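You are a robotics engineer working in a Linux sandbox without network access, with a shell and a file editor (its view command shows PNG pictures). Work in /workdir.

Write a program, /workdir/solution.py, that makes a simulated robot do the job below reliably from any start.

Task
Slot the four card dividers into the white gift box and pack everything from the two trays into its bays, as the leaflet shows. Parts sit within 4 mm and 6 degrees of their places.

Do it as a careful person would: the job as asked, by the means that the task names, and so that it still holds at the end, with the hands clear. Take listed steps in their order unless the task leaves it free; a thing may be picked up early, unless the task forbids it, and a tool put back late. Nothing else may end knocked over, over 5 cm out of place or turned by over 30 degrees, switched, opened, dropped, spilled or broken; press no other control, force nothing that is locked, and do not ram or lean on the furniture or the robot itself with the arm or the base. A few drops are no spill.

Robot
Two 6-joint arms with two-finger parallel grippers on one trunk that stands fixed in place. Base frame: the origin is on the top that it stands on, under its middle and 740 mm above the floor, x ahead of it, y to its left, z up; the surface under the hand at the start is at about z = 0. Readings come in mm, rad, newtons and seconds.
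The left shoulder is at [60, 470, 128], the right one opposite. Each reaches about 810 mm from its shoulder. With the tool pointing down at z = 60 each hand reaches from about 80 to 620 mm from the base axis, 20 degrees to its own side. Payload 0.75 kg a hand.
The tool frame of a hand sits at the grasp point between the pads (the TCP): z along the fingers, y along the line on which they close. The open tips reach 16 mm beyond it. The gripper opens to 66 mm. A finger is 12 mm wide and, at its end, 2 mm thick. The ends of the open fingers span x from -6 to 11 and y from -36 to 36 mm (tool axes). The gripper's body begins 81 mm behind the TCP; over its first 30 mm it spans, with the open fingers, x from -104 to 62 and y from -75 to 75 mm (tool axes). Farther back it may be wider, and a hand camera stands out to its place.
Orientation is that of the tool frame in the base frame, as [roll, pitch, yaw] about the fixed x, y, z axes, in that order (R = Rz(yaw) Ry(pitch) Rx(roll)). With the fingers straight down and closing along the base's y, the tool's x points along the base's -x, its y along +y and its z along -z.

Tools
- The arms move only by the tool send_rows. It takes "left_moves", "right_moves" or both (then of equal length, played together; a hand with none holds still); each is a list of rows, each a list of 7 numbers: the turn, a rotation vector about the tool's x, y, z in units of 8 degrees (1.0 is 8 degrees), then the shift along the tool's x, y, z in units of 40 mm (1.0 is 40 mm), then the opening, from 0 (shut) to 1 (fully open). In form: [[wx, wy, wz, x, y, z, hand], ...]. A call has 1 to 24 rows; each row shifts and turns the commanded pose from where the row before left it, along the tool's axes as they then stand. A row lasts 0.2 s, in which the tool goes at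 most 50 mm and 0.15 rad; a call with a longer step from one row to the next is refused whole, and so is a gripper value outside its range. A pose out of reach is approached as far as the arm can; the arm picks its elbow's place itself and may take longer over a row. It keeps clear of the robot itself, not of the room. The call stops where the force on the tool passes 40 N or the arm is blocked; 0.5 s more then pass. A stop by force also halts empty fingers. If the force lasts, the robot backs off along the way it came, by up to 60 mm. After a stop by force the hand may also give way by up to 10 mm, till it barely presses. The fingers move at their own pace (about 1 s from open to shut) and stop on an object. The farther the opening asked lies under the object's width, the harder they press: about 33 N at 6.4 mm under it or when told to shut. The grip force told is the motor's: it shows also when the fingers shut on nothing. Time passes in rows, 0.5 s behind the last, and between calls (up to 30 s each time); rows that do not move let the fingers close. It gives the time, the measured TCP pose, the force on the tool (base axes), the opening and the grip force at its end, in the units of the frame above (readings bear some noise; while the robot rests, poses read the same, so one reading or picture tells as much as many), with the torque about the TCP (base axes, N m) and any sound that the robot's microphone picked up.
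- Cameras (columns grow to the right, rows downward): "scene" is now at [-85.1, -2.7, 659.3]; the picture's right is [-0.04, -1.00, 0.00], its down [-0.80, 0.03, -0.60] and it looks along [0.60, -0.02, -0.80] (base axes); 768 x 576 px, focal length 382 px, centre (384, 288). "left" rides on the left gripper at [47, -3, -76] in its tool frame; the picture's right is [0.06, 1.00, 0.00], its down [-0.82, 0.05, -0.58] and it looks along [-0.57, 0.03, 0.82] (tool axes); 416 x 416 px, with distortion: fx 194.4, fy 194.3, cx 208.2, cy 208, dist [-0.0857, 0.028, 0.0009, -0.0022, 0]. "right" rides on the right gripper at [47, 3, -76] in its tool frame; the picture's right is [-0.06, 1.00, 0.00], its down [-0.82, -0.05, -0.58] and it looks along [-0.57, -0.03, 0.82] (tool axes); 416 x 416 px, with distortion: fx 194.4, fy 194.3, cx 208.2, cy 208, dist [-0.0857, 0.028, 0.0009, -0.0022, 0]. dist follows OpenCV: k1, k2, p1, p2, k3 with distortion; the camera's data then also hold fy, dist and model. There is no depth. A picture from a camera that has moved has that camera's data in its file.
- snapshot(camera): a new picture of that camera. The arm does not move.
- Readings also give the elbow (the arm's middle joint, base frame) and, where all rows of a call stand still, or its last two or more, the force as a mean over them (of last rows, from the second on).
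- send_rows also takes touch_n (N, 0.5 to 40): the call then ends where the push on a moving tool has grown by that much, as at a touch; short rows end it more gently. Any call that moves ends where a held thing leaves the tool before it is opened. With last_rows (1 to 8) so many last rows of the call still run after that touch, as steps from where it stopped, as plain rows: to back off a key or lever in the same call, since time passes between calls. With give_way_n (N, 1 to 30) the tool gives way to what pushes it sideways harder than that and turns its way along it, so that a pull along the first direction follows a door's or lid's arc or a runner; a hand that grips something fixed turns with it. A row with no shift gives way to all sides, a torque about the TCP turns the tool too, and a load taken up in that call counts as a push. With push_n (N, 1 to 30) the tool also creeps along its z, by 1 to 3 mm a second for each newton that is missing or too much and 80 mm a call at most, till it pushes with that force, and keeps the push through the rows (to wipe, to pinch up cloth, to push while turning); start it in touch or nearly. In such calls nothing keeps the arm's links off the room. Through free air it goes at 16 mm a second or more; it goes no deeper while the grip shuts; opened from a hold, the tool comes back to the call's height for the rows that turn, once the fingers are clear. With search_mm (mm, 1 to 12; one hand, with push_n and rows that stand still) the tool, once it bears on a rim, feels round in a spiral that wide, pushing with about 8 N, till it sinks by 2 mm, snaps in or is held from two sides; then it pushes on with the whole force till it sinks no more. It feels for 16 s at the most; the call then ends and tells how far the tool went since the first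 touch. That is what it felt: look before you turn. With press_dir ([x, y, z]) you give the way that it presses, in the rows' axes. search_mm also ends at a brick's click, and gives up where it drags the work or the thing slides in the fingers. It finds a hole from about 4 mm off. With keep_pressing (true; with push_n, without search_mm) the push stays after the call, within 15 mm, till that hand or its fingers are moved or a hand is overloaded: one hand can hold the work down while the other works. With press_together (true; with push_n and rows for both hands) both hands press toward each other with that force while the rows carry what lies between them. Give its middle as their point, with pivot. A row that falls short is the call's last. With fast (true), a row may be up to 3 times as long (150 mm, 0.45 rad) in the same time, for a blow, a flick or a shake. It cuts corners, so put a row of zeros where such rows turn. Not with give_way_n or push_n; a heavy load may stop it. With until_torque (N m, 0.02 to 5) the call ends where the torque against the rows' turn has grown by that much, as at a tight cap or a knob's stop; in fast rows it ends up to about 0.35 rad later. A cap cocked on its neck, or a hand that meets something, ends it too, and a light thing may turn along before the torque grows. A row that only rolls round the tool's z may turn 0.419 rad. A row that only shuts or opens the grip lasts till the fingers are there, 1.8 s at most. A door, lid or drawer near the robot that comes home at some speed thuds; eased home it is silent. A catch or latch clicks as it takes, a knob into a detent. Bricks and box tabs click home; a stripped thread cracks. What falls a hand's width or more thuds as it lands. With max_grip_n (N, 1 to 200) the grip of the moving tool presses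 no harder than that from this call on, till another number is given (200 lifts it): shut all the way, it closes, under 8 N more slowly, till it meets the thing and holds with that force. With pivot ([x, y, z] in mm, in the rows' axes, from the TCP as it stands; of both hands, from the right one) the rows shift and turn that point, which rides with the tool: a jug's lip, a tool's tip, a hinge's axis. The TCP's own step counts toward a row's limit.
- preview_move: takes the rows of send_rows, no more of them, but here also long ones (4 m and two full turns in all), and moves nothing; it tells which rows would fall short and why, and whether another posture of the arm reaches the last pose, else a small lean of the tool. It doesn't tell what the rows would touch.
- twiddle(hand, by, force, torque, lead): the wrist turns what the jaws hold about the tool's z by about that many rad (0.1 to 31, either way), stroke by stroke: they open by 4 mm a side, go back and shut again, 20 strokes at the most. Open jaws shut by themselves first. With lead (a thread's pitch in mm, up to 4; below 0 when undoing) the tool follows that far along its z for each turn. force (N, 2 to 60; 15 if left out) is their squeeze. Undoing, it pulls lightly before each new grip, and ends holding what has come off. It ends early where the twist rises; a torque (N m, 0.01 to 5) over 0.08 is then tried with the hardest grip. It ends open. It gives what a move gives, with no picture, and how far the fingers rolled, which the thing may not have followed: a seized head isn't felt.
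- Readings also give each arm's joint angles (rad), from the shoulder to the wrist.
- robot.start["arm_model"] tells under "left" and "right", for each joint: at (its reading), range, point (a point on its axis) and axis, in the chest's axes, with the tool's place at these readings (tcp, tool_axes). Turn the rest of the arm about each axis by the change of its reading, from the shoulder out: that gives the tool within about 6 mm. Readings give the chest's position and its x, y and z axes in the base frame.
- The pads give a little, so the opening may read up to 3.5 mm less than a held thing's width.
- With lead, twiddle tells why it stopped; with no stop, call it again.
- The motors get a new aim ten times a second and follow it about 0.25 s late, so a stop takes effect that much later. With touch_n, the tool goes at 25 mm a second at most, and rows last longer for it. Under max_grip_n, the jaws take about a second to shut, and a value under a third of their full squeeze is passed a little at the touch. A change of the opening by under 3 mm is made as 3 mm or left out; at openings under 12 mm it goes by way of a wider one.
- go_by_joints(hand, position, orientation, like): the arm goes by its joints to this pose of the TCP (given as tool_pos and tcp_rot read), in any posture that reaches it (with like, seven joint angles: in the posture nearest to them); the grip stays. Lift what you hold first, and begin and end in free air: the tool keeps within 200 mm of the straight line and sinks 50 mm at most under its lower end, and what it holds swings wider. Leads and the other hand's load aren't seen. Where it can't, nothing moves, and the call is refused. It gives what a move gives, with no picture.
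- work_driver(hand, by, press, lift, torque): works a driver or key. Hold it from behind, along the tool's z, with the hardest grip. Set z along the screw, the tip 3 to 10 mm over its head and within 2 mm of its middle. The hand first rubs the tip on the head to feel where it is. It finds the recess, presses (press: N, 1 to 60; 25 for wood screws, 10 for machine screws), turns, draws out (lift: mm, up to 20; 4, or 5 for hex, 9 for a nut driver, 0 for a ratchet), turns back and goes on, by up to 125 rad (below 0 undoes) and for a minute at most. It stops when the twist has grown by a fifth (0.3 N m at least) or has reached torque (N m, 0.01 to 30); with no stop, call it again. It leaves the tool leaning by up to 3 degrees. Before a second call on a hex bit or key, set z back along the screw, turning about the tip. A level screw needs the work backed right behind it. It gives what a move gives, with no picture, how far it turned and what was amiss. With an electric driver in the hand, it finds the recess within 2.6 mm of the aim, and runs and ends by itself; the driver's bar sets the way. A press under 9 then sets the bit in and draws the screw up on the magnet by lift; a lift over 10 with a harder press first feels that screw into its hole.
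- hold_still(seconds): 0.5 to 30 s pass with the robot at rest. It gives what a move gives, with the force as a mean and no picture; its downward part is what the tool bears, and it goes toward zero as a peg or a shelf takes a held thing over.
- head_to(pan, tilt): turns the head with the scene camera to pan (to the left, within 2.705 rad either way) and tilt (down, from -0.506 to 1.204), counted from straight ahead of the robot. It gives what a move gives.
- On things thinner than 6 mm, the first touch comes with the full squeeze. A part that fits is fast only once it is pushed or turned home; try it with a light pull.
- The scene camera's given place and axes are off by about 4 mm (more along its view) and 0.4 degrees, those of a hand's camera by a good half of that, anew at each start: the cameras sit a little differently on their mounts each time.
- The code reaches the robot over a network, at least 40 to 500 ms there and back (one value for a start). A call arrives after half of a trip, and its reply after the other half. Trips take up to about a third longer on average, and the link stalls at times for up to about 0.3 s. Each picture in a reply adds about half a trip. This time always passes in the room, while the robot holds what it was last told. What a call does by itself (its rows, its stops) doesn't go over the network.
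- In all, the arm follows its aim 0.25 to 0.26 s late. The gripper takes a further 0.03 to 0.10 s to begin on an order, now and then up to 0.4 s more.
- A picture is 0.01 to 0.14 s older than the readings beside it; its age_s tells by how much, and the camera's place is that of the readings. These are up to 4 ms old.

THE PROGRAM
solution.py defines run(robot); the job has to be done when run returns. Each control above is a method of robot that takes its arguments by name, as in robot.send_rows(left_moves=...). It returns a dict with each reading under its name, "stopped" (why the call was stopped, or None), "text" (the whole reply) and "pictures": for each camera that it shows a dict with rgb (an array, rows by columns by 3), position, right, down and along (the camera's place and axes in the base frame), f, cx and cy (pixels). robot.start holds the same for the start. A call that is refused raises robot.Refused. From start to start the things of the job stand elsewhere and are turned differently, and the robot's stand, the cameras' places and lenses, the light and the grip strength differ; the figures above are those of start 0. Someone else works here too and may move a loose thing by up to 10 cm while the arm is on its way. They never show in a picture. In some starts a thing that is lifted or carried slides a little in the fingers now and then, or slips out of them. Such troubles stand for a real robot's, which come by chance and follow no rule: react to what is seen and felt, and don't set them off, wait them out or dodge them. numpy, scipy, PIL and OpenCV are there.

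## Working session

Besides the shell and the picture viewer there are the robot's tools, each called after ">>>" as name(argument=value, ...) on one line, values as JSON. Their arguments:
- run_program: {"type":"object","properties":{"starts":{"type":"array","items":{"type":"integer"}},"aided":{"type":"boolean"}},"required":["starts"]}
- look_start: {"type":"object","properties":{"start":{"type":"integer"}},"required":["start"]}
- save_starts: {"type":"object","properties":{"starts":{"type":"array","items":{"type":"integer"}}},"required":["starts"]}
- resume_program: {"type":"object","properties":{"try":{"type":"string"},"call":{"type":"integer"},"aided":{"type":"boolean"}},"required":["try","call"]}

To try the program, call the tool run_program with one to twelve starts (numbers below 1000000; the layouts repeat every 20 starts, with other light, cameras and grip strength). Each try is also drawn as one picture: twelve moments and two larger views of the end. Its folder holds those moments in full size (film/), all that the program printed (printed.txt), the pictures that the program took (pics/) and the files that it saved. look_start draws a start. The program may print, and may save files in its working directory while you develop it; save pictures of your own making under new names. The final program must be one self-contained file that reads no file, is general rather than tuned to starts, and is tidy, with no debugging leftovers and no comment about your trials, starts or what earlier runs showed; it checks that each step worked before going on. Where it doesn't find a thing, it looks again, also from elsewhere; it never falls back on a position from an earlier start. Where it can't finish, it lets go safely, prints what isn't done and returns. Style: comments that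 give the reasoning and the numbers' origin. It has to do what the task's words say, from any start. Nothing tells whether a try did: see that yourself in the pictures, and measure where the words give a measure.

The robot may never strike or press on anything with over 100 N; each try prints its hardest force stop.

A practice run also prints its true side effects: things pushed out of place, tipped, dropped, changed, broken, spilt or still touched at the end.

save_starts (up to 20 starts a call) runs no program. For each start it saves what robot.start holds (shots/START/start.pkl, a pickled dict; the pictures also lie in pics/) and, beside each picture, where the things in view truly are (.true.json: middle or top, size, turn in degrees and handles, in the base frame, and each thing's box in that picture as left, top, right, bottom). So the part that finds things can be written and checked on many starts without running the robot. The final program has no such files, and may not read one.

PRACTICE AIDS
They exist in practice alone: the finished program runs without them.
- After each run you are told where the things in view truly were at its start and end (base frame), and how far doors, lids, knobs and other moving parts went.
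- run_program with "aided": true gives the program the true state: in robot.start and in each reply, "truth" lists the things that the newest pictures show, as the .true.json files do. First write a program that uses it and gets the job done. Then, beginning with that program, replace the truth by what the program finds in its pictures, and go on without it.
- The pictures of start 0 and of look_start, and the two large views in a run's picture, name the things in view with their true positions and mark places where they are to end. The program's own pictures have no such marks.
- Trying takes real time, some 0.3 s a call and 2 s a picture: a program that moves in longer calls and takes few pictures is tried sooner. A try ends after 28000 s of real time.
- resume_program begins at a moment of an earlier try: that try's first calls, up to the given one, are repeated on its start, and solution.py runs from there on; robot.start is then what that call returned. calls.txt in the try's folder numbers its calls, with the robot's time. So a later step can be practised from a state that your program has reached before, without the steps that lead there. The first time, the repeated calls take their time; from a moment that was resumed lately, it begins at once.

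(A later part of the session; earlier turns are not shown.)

```bash
cd /workdir && cat src/a_geom.py src/e_find.py
```

```text
import itertools

import cv2
import numpy as np
from scipy.linalg import block_diag
from scipy.spatial import ConvexHull
from scipy.spatial.transform import Rotation

DEG = np.pi / 180


class Trouble(Exception):
    """A step did not work out; the text says which."""


# ----------------------------------------------------------------------------
# Poses: 4 x 4 matrices, lengths in mm
# ----------------------------------------------------------------------------
def pose(x=0.0, y=0.0, z=0.0, yaw=0.0, pitch=0.0, roll=0.0):
    """A pose from a place and from turns in degrees (roll first, yaw last)."""
    T = np.eye(4)
    T[:3, :3] = Rotation.from_euler('xyz', [roll, pitch, yaw], degrees=True).as_matrix()
    T[:3, 3] = x, y, z
    return T


def inv(T):
    out = np.eye(4)
    out[:3, :3] = T[:3, :3].T
    out[:3, 3] = -T[:3, :3].T @ T[:3, 3]
    return out


def apply(T, points):
    return np.asarray(points, float) @ T[:3, :3].T + T[:3, 3]


def twist(step):
    """The pose of a small step: a shift in mm and a rotation vector."""
    T = np.eye(4)
    T[:3, :3] = cv2.Rodrigues(np.array(step[3:], float))[0]
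    T[:3, 3] = step[:3]
    return T


def step_of(T):
    return np.r_[T[:3, 3], Rotation.from_matrix(T[:3, :3]).as_rotvec()]


def adjoint(T):
    """Turns a small step of the frame T into the same motion of the frame it is given in."""
    out = np.zeros((6, 6))
    out[:3, :3] = out[3:, 3:] = T[:3, :3]
    out[:3, 3:] = np.cross(T[:3, 3], T[:3, :3].T).T
    return out


def shifted(T, shift):
    out = T.copy()
    out[:3, 3] += shift
    return out


def raised(T, height):
    return shifted(T, (0, 0, height))


def between(A, B, share):
    return A @ twist(share * step_of(inv(A) @ B))


def apart(A, B):
    """The distance in mm and the angle in degrees between two poses."""
    step = step_of(inv(A) @ B)
    return np.linalg.norm(step[:3]), np.linalg.norm(step[3:]) / DEG


def yaw_of(T):
    return np.arctan2(T[1, 0], T[0, 0]) / DEG


def tilt_of(T):
    return np.arccos(min(1.0, T[2, 2])) / DEG


def unit(v):
    return v / np.maximum(np.linalg.norm(v, axis=-1, keepdims=True), 1e-9)


def spread(shift, turn):
    """The covariance of a step, from standard deviations in mm and in degrees."""
    return np.diag(np.r_[np.broadcast_to(shift, 3), np.broadcast_to(turn, 3) * DEG] ** 2)


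def seen_from(T, frame, doubt):
    """The covariance of a step of T, from that of a frame that moves with it."""
    change = adjoint(inv(T) @ frame)
    return change @ doubt @ change.T


def about(point, turn):
    """The motion that turns about a point."""
    return pose(*point) @ turn @ inv(pose(*point))


# ----------------------------------------------------------------------------
# Shapes: every thing is a few convex solids with a rough colour
# ----------------------------------------------------------------------------
class Solid:
    """The convex hull of some points, with samples along its edges."""

    def __init__(self, points, colour=(30, 30, 30), spacing=2.0):
        self.points = np.array(points, float)
        self.colour, self.spacing = np.array(colour, float), spacing
        hull = ConvexHull(self.points)
        self.planes = np.unique(np.round(hull.equations, 5) + 0.0, axis=0)
        self.low, self.high = self.points.min(0), self.points.max(0)
        self.middle = (self.low + self.high) / 2
        self.radius = np.linalg.norm(self.points - self.middle, axis=1).max()
        rows = []
        for face, (corners, beside) in enumerate(zip(hull.simplices, hull.neighbors)):
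            for k, other in enumerate(beside):
                n1, n2 = hull.equations[face, :3], hull.equations[other, :3]
                if other < face or n1 @ n2 > 0.9999:
                    continue
                a, b = np.delete(corners, k)
                length = np.linalg.norm(self.points[a] - self.points[b])
                count = max(1, int(round(length / spacing)))
                rows += [[a, b, (i + 0.5) / count, length / count, *n1, *n2] for i in range(count)]
        self.samples = np.array(rows)

    def edges(self):
        """Rows of place, direction, length, and the normals of the two faces."""
        a, b = (self.points[self.samples[:, k].astype(int)] for k in (0, 1))
        return np.c_[a + (b - a) * self.samples[:, 2:3], unit(b - a), self.samples[:, 3:]]

    def enter(self, origin, rays):
        """How far along each ray it is hit (inf: missed), and the normal there."""
        outside = self.planes[:, :3] @ origin + self.planes[:, 3]
        slope = rays @ self.planes[:, :3].T
        slope[np.abs(slope) < 1e-9] = 1e-9
        far = -outside / slope
        way_in = np.where(slope < 0, far, -np.inf)
        face = way_in.argmax(1)
        near = way_in[np.arange(len(rays)), face]
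        hit = (near > 0) & (near <= np.where(slope > 0, far, np.inf).min(1))
        return np.where(hit, near, np.inf), self.planes[face, :3]


def block(xs, ys, zs, colour=(30, 30, 30), round_off=0.0, spacing=2.0):
    """A cuboid; its edges may be rounded off with a radius."""
    if not round_off:
        return Solid(list(itertools.product(xs, ys, zs)), colour, spacing)
    ball = np.maximum(np.eye(3), np.tan(22.5 * DEG))
    limits = np.sort([xs, ys, zs], axis=1)
    points = []
    for corner in itertools.product((0, 1), repeat=3):
        sign = 2 * np.array(corner) - 1
        points += [limits[range(3), corner] + sign * round_off * (b - 1) for b in ball]
    return Solid(points, colour, spacing)


def ring(rx, ry, count=20):
    turn = (np.arange(count) + 0.5) * 2 * np.pi / count
    return np.c_[rx * np.cos(turn), ry * np.sin(turn)]


def turned(profile, colour, y=0.0):
    """A round solid about z, from (radius, height) pairs."""
    return Solid([(u, y + v, z) for r, z in profile for u, v in ring(r, r)], colour)


class Shape:
    def __init__(self, solids, is_round=False):
        self.solids, self.is_round = solids, is_round  # a round shape doesn't show a turn about its z
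        self.edges = np.vstack([s.edges() for s in solids])
        self.corners = np.vstack([s.points for s in solids])
        self.frame = np.vstack([self.corners, self.edges[:, :3]])
        self.low, self.high = self.corners.min(0), self.corners.max(0)
        self.middle = (self.low + self.high) / 2
        self.radius = np.linalg.norm(self.corners - self.middle, axis=1).max()

    def distance(self, points, limit):
        """How far the nearest of the points lies outside (below 0: inside), up to a limit."""
        points = points[((points > self.low - limit) & (points < self.high + limit)).all(1)]
        for solid in self.solids if len(points) else ():
            near = points[((points > solid.low - limit) & (points < solid.high + limit)).all(1)]
            if len(near):
                limit = min(limit, (near @ solid.planes[:, :3].T + solid.planes[:, 3]).max(1).min())
        return limit


def joined(bodies):
    """One shape from several (shape, pose) bodies."""
    return Shape([Solid(apply(T, solid.points), solid.colour, solid.spacing) for shape, T in bodies
                  for solid in shape.solids])


def lowest(shape, T):
    return apply(T, shape.corners)[:, 2].min()


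def gap(some, others, limit=10.0):
    """The least distance between two lists of (shape, pose) bodies, up to a limit."""
    for (a, A), (b, B) in itertools.product(some, others):
        T = inv(B) @ A
        middle = apply(T, a.middle)
        if np.linalg.norm(middle - np.clip(middle, b.low, b.high)) < a.radius + max(limit, 0):
            reach = max(limit, 0.1)
            limit = min(limit, b.distance(apply(T, a.frame), reach), a.distance(apply(inv(T), b.frame), reach))
    return limit


def near_sphere(origin, rays, middle, radius):
    to = middle - origin
    along = rays @ to
    return (to @ to - along ** 2 < radius ** 2) & (along > -radius)


TABLE = (175, 143, 80)
DARK = 20.0  # added to colours before their log, so that grain in black parts makes no edges


def cast(bodies, origin, rays):
    """Trace unit rays through (shape, pose) bodies and onto the table.

    Gives the depth, the number of the body hit (-1: none), the log of the colour there, and how much
    the face looks up. The light comes from above, so that makes it brighter.
    """
    depth = np.where(rays[:, 2] < -1e-3, -origin[2] / np.minimum(rays[:, 2], -1e-3), np.inf)
    owner, up = np.full(len(rays), -1), np.ones(len(rays))
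    colour = np.tile(TABLE, (len(rays), 1)).astype(float)
    for number, (shape, T) in enumerate(bodies):
        close = np.flatnonzero(near_sphere(origin, rays, apply(T, shape.middle), shape.radius))
        if not len(close):
            continue
        start, local = apply(inv(T), origin), rays[close] @ T[:3, :3]
        for solid in shape.solids:
            near = near_sphere(start, local, solid.middle, solid.radius)
            if near.any():
                far, normal = solid.enter(start, local[near])
                first = far < depth[close[near]]
                some = close[near][first]
                depth[some], owner[some] = far[first], number
                colour[some], up[some] = solid.colour, np.maximum(normal[first] @ T[2, :3], 0)
    return depth, owner, np.log(colour * (0.55 + 0.45 * up)[:, None] + DARK), up


# ----------------------------------------------------------------------------
# Finding a thing in a picture
# ----------------------------------------------------------------------------
def likeness(seen, colour):
    """How well colours match (0 to 1), from their logs. Shade and blur may darken and dull one."""
    bright = (seen - colour).mean(-1)
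    seen, colour = seen - seen.mean(-1, keepdims=True), colour - colour.mean(-1, keepdims=True)
    vivid = np.clip((seen * colour).sum(-1) / ((colour ** 2).sum(-1) + 1e-6), 0.55, 1.25)
    hue = ((seen - vivid[..., None] * colour) ** 2).sum(-1)
    return np.exp(-0.5 * (hue / 0.2 ** 2 + (bright / np.where(bright > 0, 0.4, 0.55)) ** 2))


def agreement(view, outline, fit, number):
    """The share of a body's outline that is there, less if it has the wrong colour."""
    own = outline.owners == number
    colour = likeness(outline.seen(view)[own], outline.colours[own]).mean()
    return fit[outline.body == number].mean() * min(1.0, colour / 0.65)


def search(view, shape, T, half, turns, cell, count):
    """The likeliest poses of a shape, shifted from T by up to `half` and turned by any of `turns`.

    A pose scores where the shape's colour lies just inside its outline and not just outside.
    Seen on level planes, a shift of the shape is a shift of the picture, which makes that quick.
    """
    n, pad = int(half / cell), int((1.3 * shape.radius + 12) / cell)
    grid = np.arange(-n - pad, n + pad + 1) * cell
    middle = apply(T, shape.middle)
    plane = np.stack(np.meshgrid(grid + middle[0], grid + middle[1], [0.0], indexing='ij'), -1)[:, :, 0]
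    logs, maps, best, best_turn = {}, {}, np.zeros((2 * n + 1,) * 2, np.float32), np.zeros((2 * n + 1,) * 2)
    for turn in turns:
        body = [(shape, about(middle, pose(yaw=turn)) @ T)]
        spacing = shape.radius * view.f[0] / np.linalg.norm(view.T[:3, 3] - middle) / 9
        outline = Outline(view, body, [0], spacing)
        points = outline.points(body)
        points[:, 2] = np.round(points[:, 2] / (3 * cell)) * 3 * cell
        uv = view.project(points)
        to_plane = np.linalg.inv(np.stack([view.project(points + axis) - uv for axis in np.eye(3)[:2]], 2))
        sides = [points[:, :2] - middle[:2] + np.einsum('nij,nj->ni', to_plane, outline.uv - uv + k * outline.normal)
                 for k in (-1.4, 1.4)]
        sides = np.clip(np.round(np.array(sides) / cell).astype(int) + pad, 0, 2 * pad)
        total, full = np.zeros_like(best), 1e-6
        for side, i in zip(*np.nonzero(outline.owners == 0)):
            colour, height = outline.colours[side, i], points[i, 2]
            key = (height, *np.round(colour / 0.3))
            if height not in logs:
                logs[height] = np.log(sample(view.smooth, view.project(plane + (0, 0, height)))) - view.tint
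            if key not in maps:
                maps[key] = likeness(logs[height], colour).astype(np.float32)
            (a, b), (c, d) = sides[side, i], sides[1 - side, i]
            total += maps[key][a:a + 2 * n + 1, b:b + 2 * n + 1] - maps[key][c:c + 2 * n + 1, d:d + 2 * n + 1]
            full += 1 if outline.owners[1 - side, i] else 1 - likeness(outline.colours[1 - side, i], colour)
        best_turn[total / full > best] = turn
        best = np.maximum(best, total / full)
    peaks = np.argwhere((best == cv2.dilate(best, np.ones((5, 5)))) & (best > 0))
    peaks = peaks[np.argsort(-best[peaks[:, 0], peaks[:, 1]])[:count]]
    return [(best[i, j], pose((i - n) * cell, (j - n) * cell) @ about(middle, pose(yaw=best_turn[i, j])) @ T)
            for i, j in peaks]


def hunt(views, outlines, bodies, frame, doubt):
    """The step of a frame that best lays outlines, moving with it, on the edges in their pictures.

    Many steps within the doubt are tried; each round closes in on the best ones with less blur.
    """
    random, mean, cloud = np.random.default_rng(0), np.zeros(6), 1.5 * doubt
    for blur, count in ((4.0, 4000), (3.0, 1000), (2.0, 600), (1.3, 600)):
        steps = random.multivariate_normal(mean, cloud, count)
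        turns, scores = Rotation.from_rotvec(-steps[:, 3:]).as_matrix(), []
        for view, outline in zip(views, outlines):
            log = np.log(cv2.GaussianBlur(view.smooth, (0, 0), blur / 2))
            points = apply(inv(frame), outline.points(bodies)) @ turns + steps[:, None, :3]
            uv = view.pixel(apply(inv(view.T) @ frame, points))
            change = sample(log, uv + blur * outline.normal) - sample(log, uv - blur * outline.normal)
            score = np.clip((change * outline.change).sum(2) / np.maximum(outline.contrast, 0.3), -0.6, 0.6)
            scores.append(score * view.sees(uv))
        score = np.hstack(scores).mean(1) - 0.001 * (steps @ np.linalg.inv(doubt) * steps).sum(1)
        best = steps[np.argsort(-score)[:12]]
        mean, cloud = best[:4].mean(0), 1.5 * np.cov(best.T) + 0.03 * cloud
    return mean


def sights(views, bodies, spacing):
    """The views that show enough of the first body, and its outlines in them."""
    outlines = [Outline(view, bodies, [0], spacing) for view in views]
    enough = [len(outline.uv) >= 8 for outline in outlines]
    return list(itertools.compress(views, enough)), list(itertools.compress(outlines, enough))


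def snap(views, shape, T, others, doubt, reaches=(4.0, 2.5)):
    """Pull one shape onto the pictures' edges. Gives its pose, the share of its visible outline
    that is there (and in the right colour), and the number of points on that outline."""
    first, information = T, np.linalg.inv(doubt)
    for reach in reaches:
        bodies = [(shape, T)] + others
        views, outlines = sights(views, bodies, 2.0)
        if not views:
            return T, 0.0, 0
        design = np.vstack([outline.motion(view, bodies)[0] for view, outline in zip(views, outlines)])
        places, worth = np.hstack([outline.find_edges(view, reach) for view, outline in zip(views, outlines)])
        step, _, fit = settle(design, places, worth, information, step_of(inv(T) @ first),
                              np.maximum(0.7, reach * np.array([0.5, 0.35, 0.25])))
        T = T @ twist(step)
    total, ends = 0.0, np.cumsum([len(outline.uv) for outline in outlines])
    for view, outline, part in zip(views, outlines, np.split(fit, ends)):
        outline.motion(view, [(shape, T)] + others)
        total += agreement(view, outline, part, 0) * len(part)
    return T, total / len(fit), len(fit)
```

```bash
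cd /workdir && cat src/b_view.py; ls runs | tail -20; df -h /workdir | tail -1; cat lk2.py lz2.py t29.py
```

```text
# ----------------------------------------------------------------------------
# Pictures, and the edges of shapes in them
# ----------------------------------------------------------------------------
class View:
    """One picture. T is the camera's pose (x right, y down, z along)."""

    def __init__(self, picture):
        self.rgb = np.asarray(picture['rgb'])
        self.smooth = cv2.GaussianBlur(self.rgb.astype(np.float32), (0, 0), 0.5) + np.float32(DARK)
        self.f = np.array([picture['f'], picture.get('fy', picture['f'])], float)
        # The centre is given from the picture's corner; arrays count from the first pixel's middle.
        self.centre = np.array([picture['cx'], picture['cy']], float) - 0.5
        self.dist = np.asarray(picture.get('dist', np.zeros(5)), float)
        axes = np.array([picture['right'], picture['down'], picture['along']], float).T
        self.T = np.eye(4)
        self.T[:3, :3] = Rotation.from_matrix(axes).as_matrix()
        self.T[:3, 3] = picture['position']
        # Only the hands' cameras distort, and the gripper's body may cover their last rows.
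        self.size = np.array(self.rgb.shape[1::-1]) * (1, 0.87 if self.dist.any() else 1)

    def pixel(self, points):
        """Project points that are given in the camera's own axes."""
        depth = np.maximum(points[..., 2], 1.0)
        x, y = points[..., 0] / depth, points[..., 1] / depth
        if self.dist.any():
            # Far outside the lens's field its polynomial means nothing, so it is capped there.
            r2 = np.minimum(x * x + y * y, 3.0)
            k1, k2, p1, p2, k3 = self.dist
            gain = 1 + r2 * (k1 + r2 * (k2 + r2 * k3))
            x, y = (x * gain + 2 * p1 * x * y + p2 * (r2 + 2 * x * x),
                    y * gain + 2 * p2 * x * y + p1 * (r2 + 2 * y * y))
        return np.stack([x, y], -1) * self.f + self.centre

    def project(self, points):
        return self.pixel(apply(inv(self.T), points))

    def sees(self, uv, margin=3):
        return ((uv >= margin) & (uv <= self.size - 1 - margin)).all(-1)


def sample(image, uv):
    """An image's values between its pixels. OpenCV takes the places in rows of limited length."""
    flat = uv.reshape(-1, 2).astype(np.float32)
    padded = np.r_[flat, np.zeros((-len(flat) % 1024 or 1024, 2), np.float32)].reshape(-1, 1024, 2)
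    values = cv2.remap(image, padded, None, cv2.INTER_LINEAR, borderMode=cv2.BORDER_REPLICATE)
    return values.reshape(-1, *image.shape[2:])[:len(flat)].reshape(*uv.shape[:-1], *image.shape[2:])


def telling_change(changes):
    """The mix of colour channels that best shows each of some changes of log colour.

    A shadow easily reverses a small change of brightness, so there the change of hue counts.
    """
    bright = changes.mean(1, keepdims=True)
    hue = changes - bright
    small = np.clip((hue ** 2).sum(1, keepdims=True), 1e-9, 0.15 ** 2)
    return unit(hue + bright ** 5 / (bright ** 4 + small ** 2)) / np.sqrt(3)


class Outline:
    """Points on the visible edges of the wanted bodies, as a view should show them.

    For each point: its body, its place on that body, its pixel, the edge's normal in the
    picture, and the colours and bodies expected before and behind the edge along that normal.
    """

    def __init__(self, view, bodies, wanted, spacing=3.0):
        origin, rows = view.T[:3, 3], []
        for number in wanted:
            shape, T = bodies[number]
            e = shape.edges
            sight = e[:, :3] - apply(inv(T), origin)
            front1, front2 = (sight * e[:, 7:10]).sum(1) < 0, (sight * e[:, 10:13]).sum(1) < 0
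            crease = (e[:, 7:10] * e[:, 10:13]).sum(1) < 0.6
            index = np.flatnonzero((front1 != front2) | (crease & front1))
            to_camera = inv(view.T) @ T
            P, tangent = apply(to_camera, e[index, :3]), e[index, 3:6] @ to_camera[:3, :3].T
            uv = view.pixel(P)
            run = (view.pixel(P + 0.1 * tangent) - uv) * 10
            length = np.linalg.norm(run, axis=1) * e[index, 6] * ((P[:, 2] > 15) & view.sees(uv))
            keep = np.diff(np.floor(np.r_[0, np.cumsum(length)] / spacing)) > 0
            rows.append(np.c_[np.full(len(P), number), index, e[index, :3], P, tangent, uv, unit(run)][keep])
        rows = np.vstack(rows)
        body, P, uv = rows[:, 0].astype(int), rows[:, 5:8], rows[:, 11:13]
        normal = np.c_[-rows[:, 14], rows[:, 13]]
        across = unit(np.cross(P, rows[:, 8:11]))
        across *= np.sign(((view.pixel(P + 0.1 * across) - uv) * normal).sum(1))[:, None]
        # One ray meets the edge, and one passes 0.6 px to either side of it.
        rays = np.vstack([unit(unit(P) + side * 0.6 / view.f[0] * across) for side in (0, -1, 1)])
        rays = rays @ view.T[:3, :3].T
        depth, owner, colour, up = (np.array(np.split(values, 3)) for values in cast(bodies, origin, rays))
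        distance = np.linalg.norm(P, axis=1)
        # What lies close behind the edge of a light top face is in the thing's shade: darker by a third, as measured.
        shady = (np.abs(depth[1:] - distance - 32) < 28) & (up[:0:-1] > 0.6) & (colour[:0:-1].mean(2) > np.log(110))
        colour[1:][shady] -= 0.35
        change = telling_change(colour[2] - colour[1])
        contrast = (change * (colour[2] - colour[1])).sum(1)
        keep = (depth[0] > distance - 0.8) & (contrast > 0.08) & (owner[1:] == body).any(0)
        # Where a thing stands on something, its edge is lost in the shade of the corner.
        foot = (rows[:, 4] < 1.5) & (depth[1:].max(0) < distance + 5)
        keep &= ~foot
        self.body, self.index, self.local = body[keep], rows[keep, 1].astype(int), rows[keep, 2:5]
        self.uv, self.normal = uv[keep], normal[keep]
        self.colours, self.owners = colour[1:, keep], owner[1:, keep]
        self.change, self.contrast = change[keep], contrast[keep]

    def keep(self, which):
        for name in ('body', 'index', 'local', 'uv', 'normal', 'change', 'contrast'):
            setattr(self, name, getattr(self, name)[which])
        self.colours, self.owners = self.colours[:, which], self.owners[:, which]

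    def points(self, bodies):
        poses = np.array([T for _, T in bodies])[self.body]
        return np.einsum('nij,nj->ni', poses[:, :3, :3], self.local) + poses[:, :3, 3]

    def motion(self, view, bodies):
        """Project anew; tell how far each point moves along its normal for a step of its body
        and for one of the camera."""
        P = apply(inv(view.T), self.points(bodies))
        self.uv = view.pixel(P)
        pull = np.stack([((view.pixel(P + 0.05 * axis) - self.uv) * self.normal).sum(1) / 0.05
                         for axis in np.eye(3)], 1)
        turns = np.array([T[:3, :3] for _, T in bodies])[self.body]
        on_body = np.einsum('nji,nj->ni', turns, pull @ view.T[:3, :3].T)
        by_turn = np.cross(self.local, on_body)
        by_turn[np.array([shape.is_round for shape, _ in bodies])[self.body], 2] = 0
        return np.c_[on_body, by_turn], -np.c_[pull, np.cross(P, pull)]

    def seen(self, view):
        """The log of the colours that the picture has on both sides of each point."""
        return np.log(sample(view.smooth, np.stack([self.uv + k * self.normal for k in (-1.5, 1.5)]))) - view.tint

    def find_edges(self, view, reach):
        """Up to four edges within reach px of each point: their offsets and worth (0 to 1)."""
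        reach = np.broadcast_to(reach, len(self.uv))[:, None]
        far = np.ceil(reach.max(initial=1.0)) + 1
        offsets = np.arange(-far, far + 0.1, 0.5)
        along = np.c_[self.normal[:, 1], -self.normal[:, 0]]
        line = self.uv[:, None] + self.normal[:, None] * offsets[:, None]
        profile = sum(sample(view.smooth, line + along[:, None] * k) for k in (-1.2, 0, 1.2)) / 3
        # Blur acts on the plain values, so they place an edge; their log weighs it, in shade too.
        plain, log = (np.einsum('nkc,nc->nk', values, self.change) for values in (profile, np.log(profile)))
        slope = plain[:, 2:] - plain[:, :-2]
        before, here, after = slope[:, :-2], slope[:, 1:-1], slope[:, 2:]
        bend = np.minimum(before - 2 * here + after, -1e-9)
        place = offsets[2:-2] + 0.25 * np.clip((before - after) / bend, -1, 1)
        # A sharp edge spreads over about 3 px, and shade may take half of its contrast.
        strong = np.clip(self.contrast / 7, 0.025, 0.09)[:, None]
        worth = np.clip((log[:, 3:-1] - log[:, 1:-3] - 0.008) / strong, 0, 1)
        worth *= (here >= before) & (here > after) & (np.abs(place) <= reach) & view.sees(line[:, 2:-2], 1)
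        best = np.argsort(-worth * (1 - 0.05 * np.abs(place) / reach), axis=1)[:, :4]
        return np.take_along_axis(place, best, 1), np.take_along_axis(worth, best, 1)


def settle(design, places, worth, information, offset, widths):
    """Robust least squares: the step that puts the points on edges found near them.

    Each point is shared among its edges by how well they agree; the width of that agreement
    shrinks from pass to pass. `information` and `offset` are the prior: the weight of, and the
    way back to, what was believed before. Also gives the new information and each point's fit.
    """
    step = np.zeros(design.shape[1])
    for width in widths:
        width = np.broadcast_to(width, len(places))
        miss = places - (design @ step)[:, None]
        share = worth * np.exp(-0.5 * (miss / width[:, None]) ** 2)
        share /= share.sum(1, keepdims=True) + 0.25
        # Errors along one edge go together: seven points count as one of 0.4 px.
        weight = share.sum(1) / (7 * np.maximum(0.4, 0.5 * width) ** 2)
        aim = (share * places).sum(1) / (share.sum(1) + 1e-9)
        normal = design.T @ (design * weight[:, None]) + information
        step = np.linalg.solve(normal, design.T @ (weight * aim) + information @ offset)
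    miss = places - (design @ step)[:, None]
    return step, normal, (worth * np.exp(-0.5 * (miss / 0.9) ** 2)).max(1, initial=0)
016_start1
016_start10
016_start19
016_start3
016_start4
016_start6
016_start7
016_start8
016_start9
017_start1
017_start2
018_start1
018_start2
019_start3
019_start4
019_start5
019_start6
020_start5
fake_start1
fake_start2
/dev/vda        252G  4.6G   77G   6% /
from lk import *
sc=float(sys.argv[1]);ims=[]
for a in sys.argv[2:]:
    r,s,n=a.split(':');raw=n.endswith('r');n=int(n.rstrip('r'));d=load(f'runs/{r}_start{s}',n);v=View(d['pic'])
    im=overlay(v,None if raw else d['uv'],d['fit'],2,rot=d['arm'] is not None,crop=None if d['arm'] else (130,130,650,450)).copy()
    im=cv2.resize(im,None,fx=sc/2,fy=sc/2,interpolation=cv2.INTER_AREA);cv2.putText(im,f'{s}:{n}',(5,20),0,0.7,(255,255,0),2);ims.append(im)
save(ims,max(1,min(len(ims),int(1400//max(i.shape[1] for i in ims)))))
"""lz2.py size x0 x1 y0 y1 run:start:look... : zoom on a part of the box with outlines of all loose things at the TRUE poses"""
from lk import *
N={'box':'white gift box','insert':'bottle insert','bottle':'gift bottle','battery':'spare battery','charger':'travel charger','tube':'cream gift tube','cable':'coiled cable','tea':'tea carton'}
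def true_local(d,w,t):
    tr=d['truth'];tr=tr['things'] if isinstance(tr,dict) else tr
    c=[x for x in tr or [] if x['name']==N.get(t.kind,t.kind)];b=[x for x in tr or [] if x['name']==N['box']]
    if not c or not b: return None
    x=min(c,key=lambda x:np.linalg.norm(x['centre']-t.middle));p=apply(inv(pose(*b[0]['centre'][:2],0,yaw_of(w.box.pose))),x['centre'])
    if np.linalg.norm(x['centre']-t.middle)>15: return None
    return pose(p[0]+(1.3 if t.kind=='tube' else 0),p[1],3.1 if t.kind=='tube' else 4,(x['yaw']+180-yaw_of(w.box.pose))%180-90)
if __name__=='__main__':
  size=int(sys.argv[1]);x0,x1,y0,y1=map(float,sys.argv[2:6]);ims=[]
  for a in sys.argv[6:]:
    r,s,n=a.split(':');raw=n.endswith('r');n=int(n.rstrip('r'));d=load(f'runs/{r}_start{s}',n);w=restore(d['after']);arm=next((x for x in w.arms if x.side==d['arm']),None)
    v=w.view(d['pic'],arm);K=w.known()
    for t in K:
        if t.holder is w.box and t.kind not in SNUG and true_local(d,w,t) is not None: t.local=true_local(d,w,t)
    B=[t.body for t in K]+w.blinds();o=Outline(v,B,[i for i,t in enumerate(K) if t.kind not in FURNITURE and 'divider' not in t.kind],2.0);o.motion(v,B);p,wo=o.find_edges(v,2.0);fit=(wo*np.exp(-0.5*(p/1.2)**2)).max(1)
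    uv=v.project(apply(w.box.pose,list(itertools.product((x0,x1),(y0,y1),(20,)))))
    lo,hi=uv.min(0),uv.max(0);c=(lo+hi)/2;h=(hi-lo).max()/2+4;k=size/(2*h)
    im=cv2.warpAffine(v.rgb,np.array([[k,0,-(c[0]-h)*k],[0,k,-(c[1]-h)*k]]),(size,size),flags=cv2.INTER_CUBIC)
    im=np.clip(255*(im/255.)**0.7,0,255).astype(np.uint8)
    for q,g in zip([] if raw else o.uv,fit): cv2.circle(im,tuple(int(x) for x in np.round((q-c+h)*k*16)),18,(0,220,0) if g>0.4 else (255,0,0),-1,cv2.LINE_AA,4)
    im=im[::-1,::-1].copy() if arm else im;cv2.putText(im,f'{s}:{n}',(5,20),0,0.6,(255,255,0),2);ims.append(im)
  save(ims,max(1,min(len(ims),1400//size)))
from lk import *
run='runs/%s_start%s'%(sys.argv[1],sys.argv[2]);name=sys.argv[3];last={}
for f in sorted(glob.glob(run+'/look*.npz')):
    d=pickle.loads(np.load(f)['d'].tobytes());tr=d['truth']
    if not tr: continue
    tr=tr['things'] if isinstance(tr,dict) else tr
    b=[t for t in tr if t['name']=='white gift box']
    if not b: continue
    w=restore(d['after'])
    if not w.of_kind('box'): continue
    B=pose(*b[0]['centre'][:2],0,yaw_of(w.box.pose))
    for t in tr:
        if t['name']==name:
            p=apply(inv(B),t['centre'])
            if abs(p[0])<95 and abs(p[1])<130 and p[2]<60:
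                k=int(p[1]>81)
                if k not in last or np.abs(last[k]-t['centre']).max()>0.35:
                    last[k]=np.array(t['centre']);print(f[-7:-4],d['after']['calls'],k,p,t['yaw'],t['tilt'],'box',b[0]['centre'][:2],round(yaw_of(B),2))
```

```bash
cd /workdir && ls v start0/pics runs/018_start1 | head -40; ls *.png 2>/dev/null; cat lk.py
```

```text
runs/018_start1:
calls.txt
cp00.pkl
cp01.pkl
cp02.pkl
cp03.pkl
cp04.pkl
cp05.pkl
cp06.pkl
cp07.pkl
cp08.pkl
cp09.pkl
cp10.pkl
cp11.pkl
cp12.pkl
cp13.pkl
cp14.pkl
cp15.pkl
cp16.pkl
cp17.pkl
cp18.pkl
cp19.pkl
film.png
final.pkl
log.txt
look000.npz
look001.npz
look002.npz
look003.npz
look004.npz
look005.npz
look006.npz
look007.npz
look008.npz
look009.npz
look010.npz
look011.npz
look012.npz
look013.npz
look014.npz
"""lk.py run looks... : overlay montage"""
from dev import *
import dev
def load(run,n):
    d=pickle.loads(np.load(f'{run}/look{n:03d}.npz')['d'].tobytes());d['pic']['rgb']=cv2.imdecode(d['pic']['rgb'],1);return d
_s=open('/workdir/shim.py').read();exec(_s[_s.index('def state'):_s.index('_look=')]);CALLS=[0]
if __name__=='__main__':
    run=glob.glob('runs/'+sys.argv[1]+'*'+sys.argv[2])[0];ims=[];sc=float(sys.argv[3])
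    for n in sys.argv[4:]:
        raw=n.endswith('r');n=int(n.rstrip('r'));d=load(run,n);v=View(d['pic'])
        im=overlay(v,None if raw else d['uv'],d['fit'],2,rot=d['arm'] is not None,crop=None if d['arm'] else (130,130,650,450)).copy()
        im=cv2.resize(im,None,fx=sc/2,fy=sc/2,interpolation=cv2.INTER_AREA);cv2.putText(im,str(n),(5,20),0,0.7,(255,255,0),2);ims.append(im)
    save(ims,max(1,min(len(ims),int(1400//max(i.shape[1] for i in ims)))))
```

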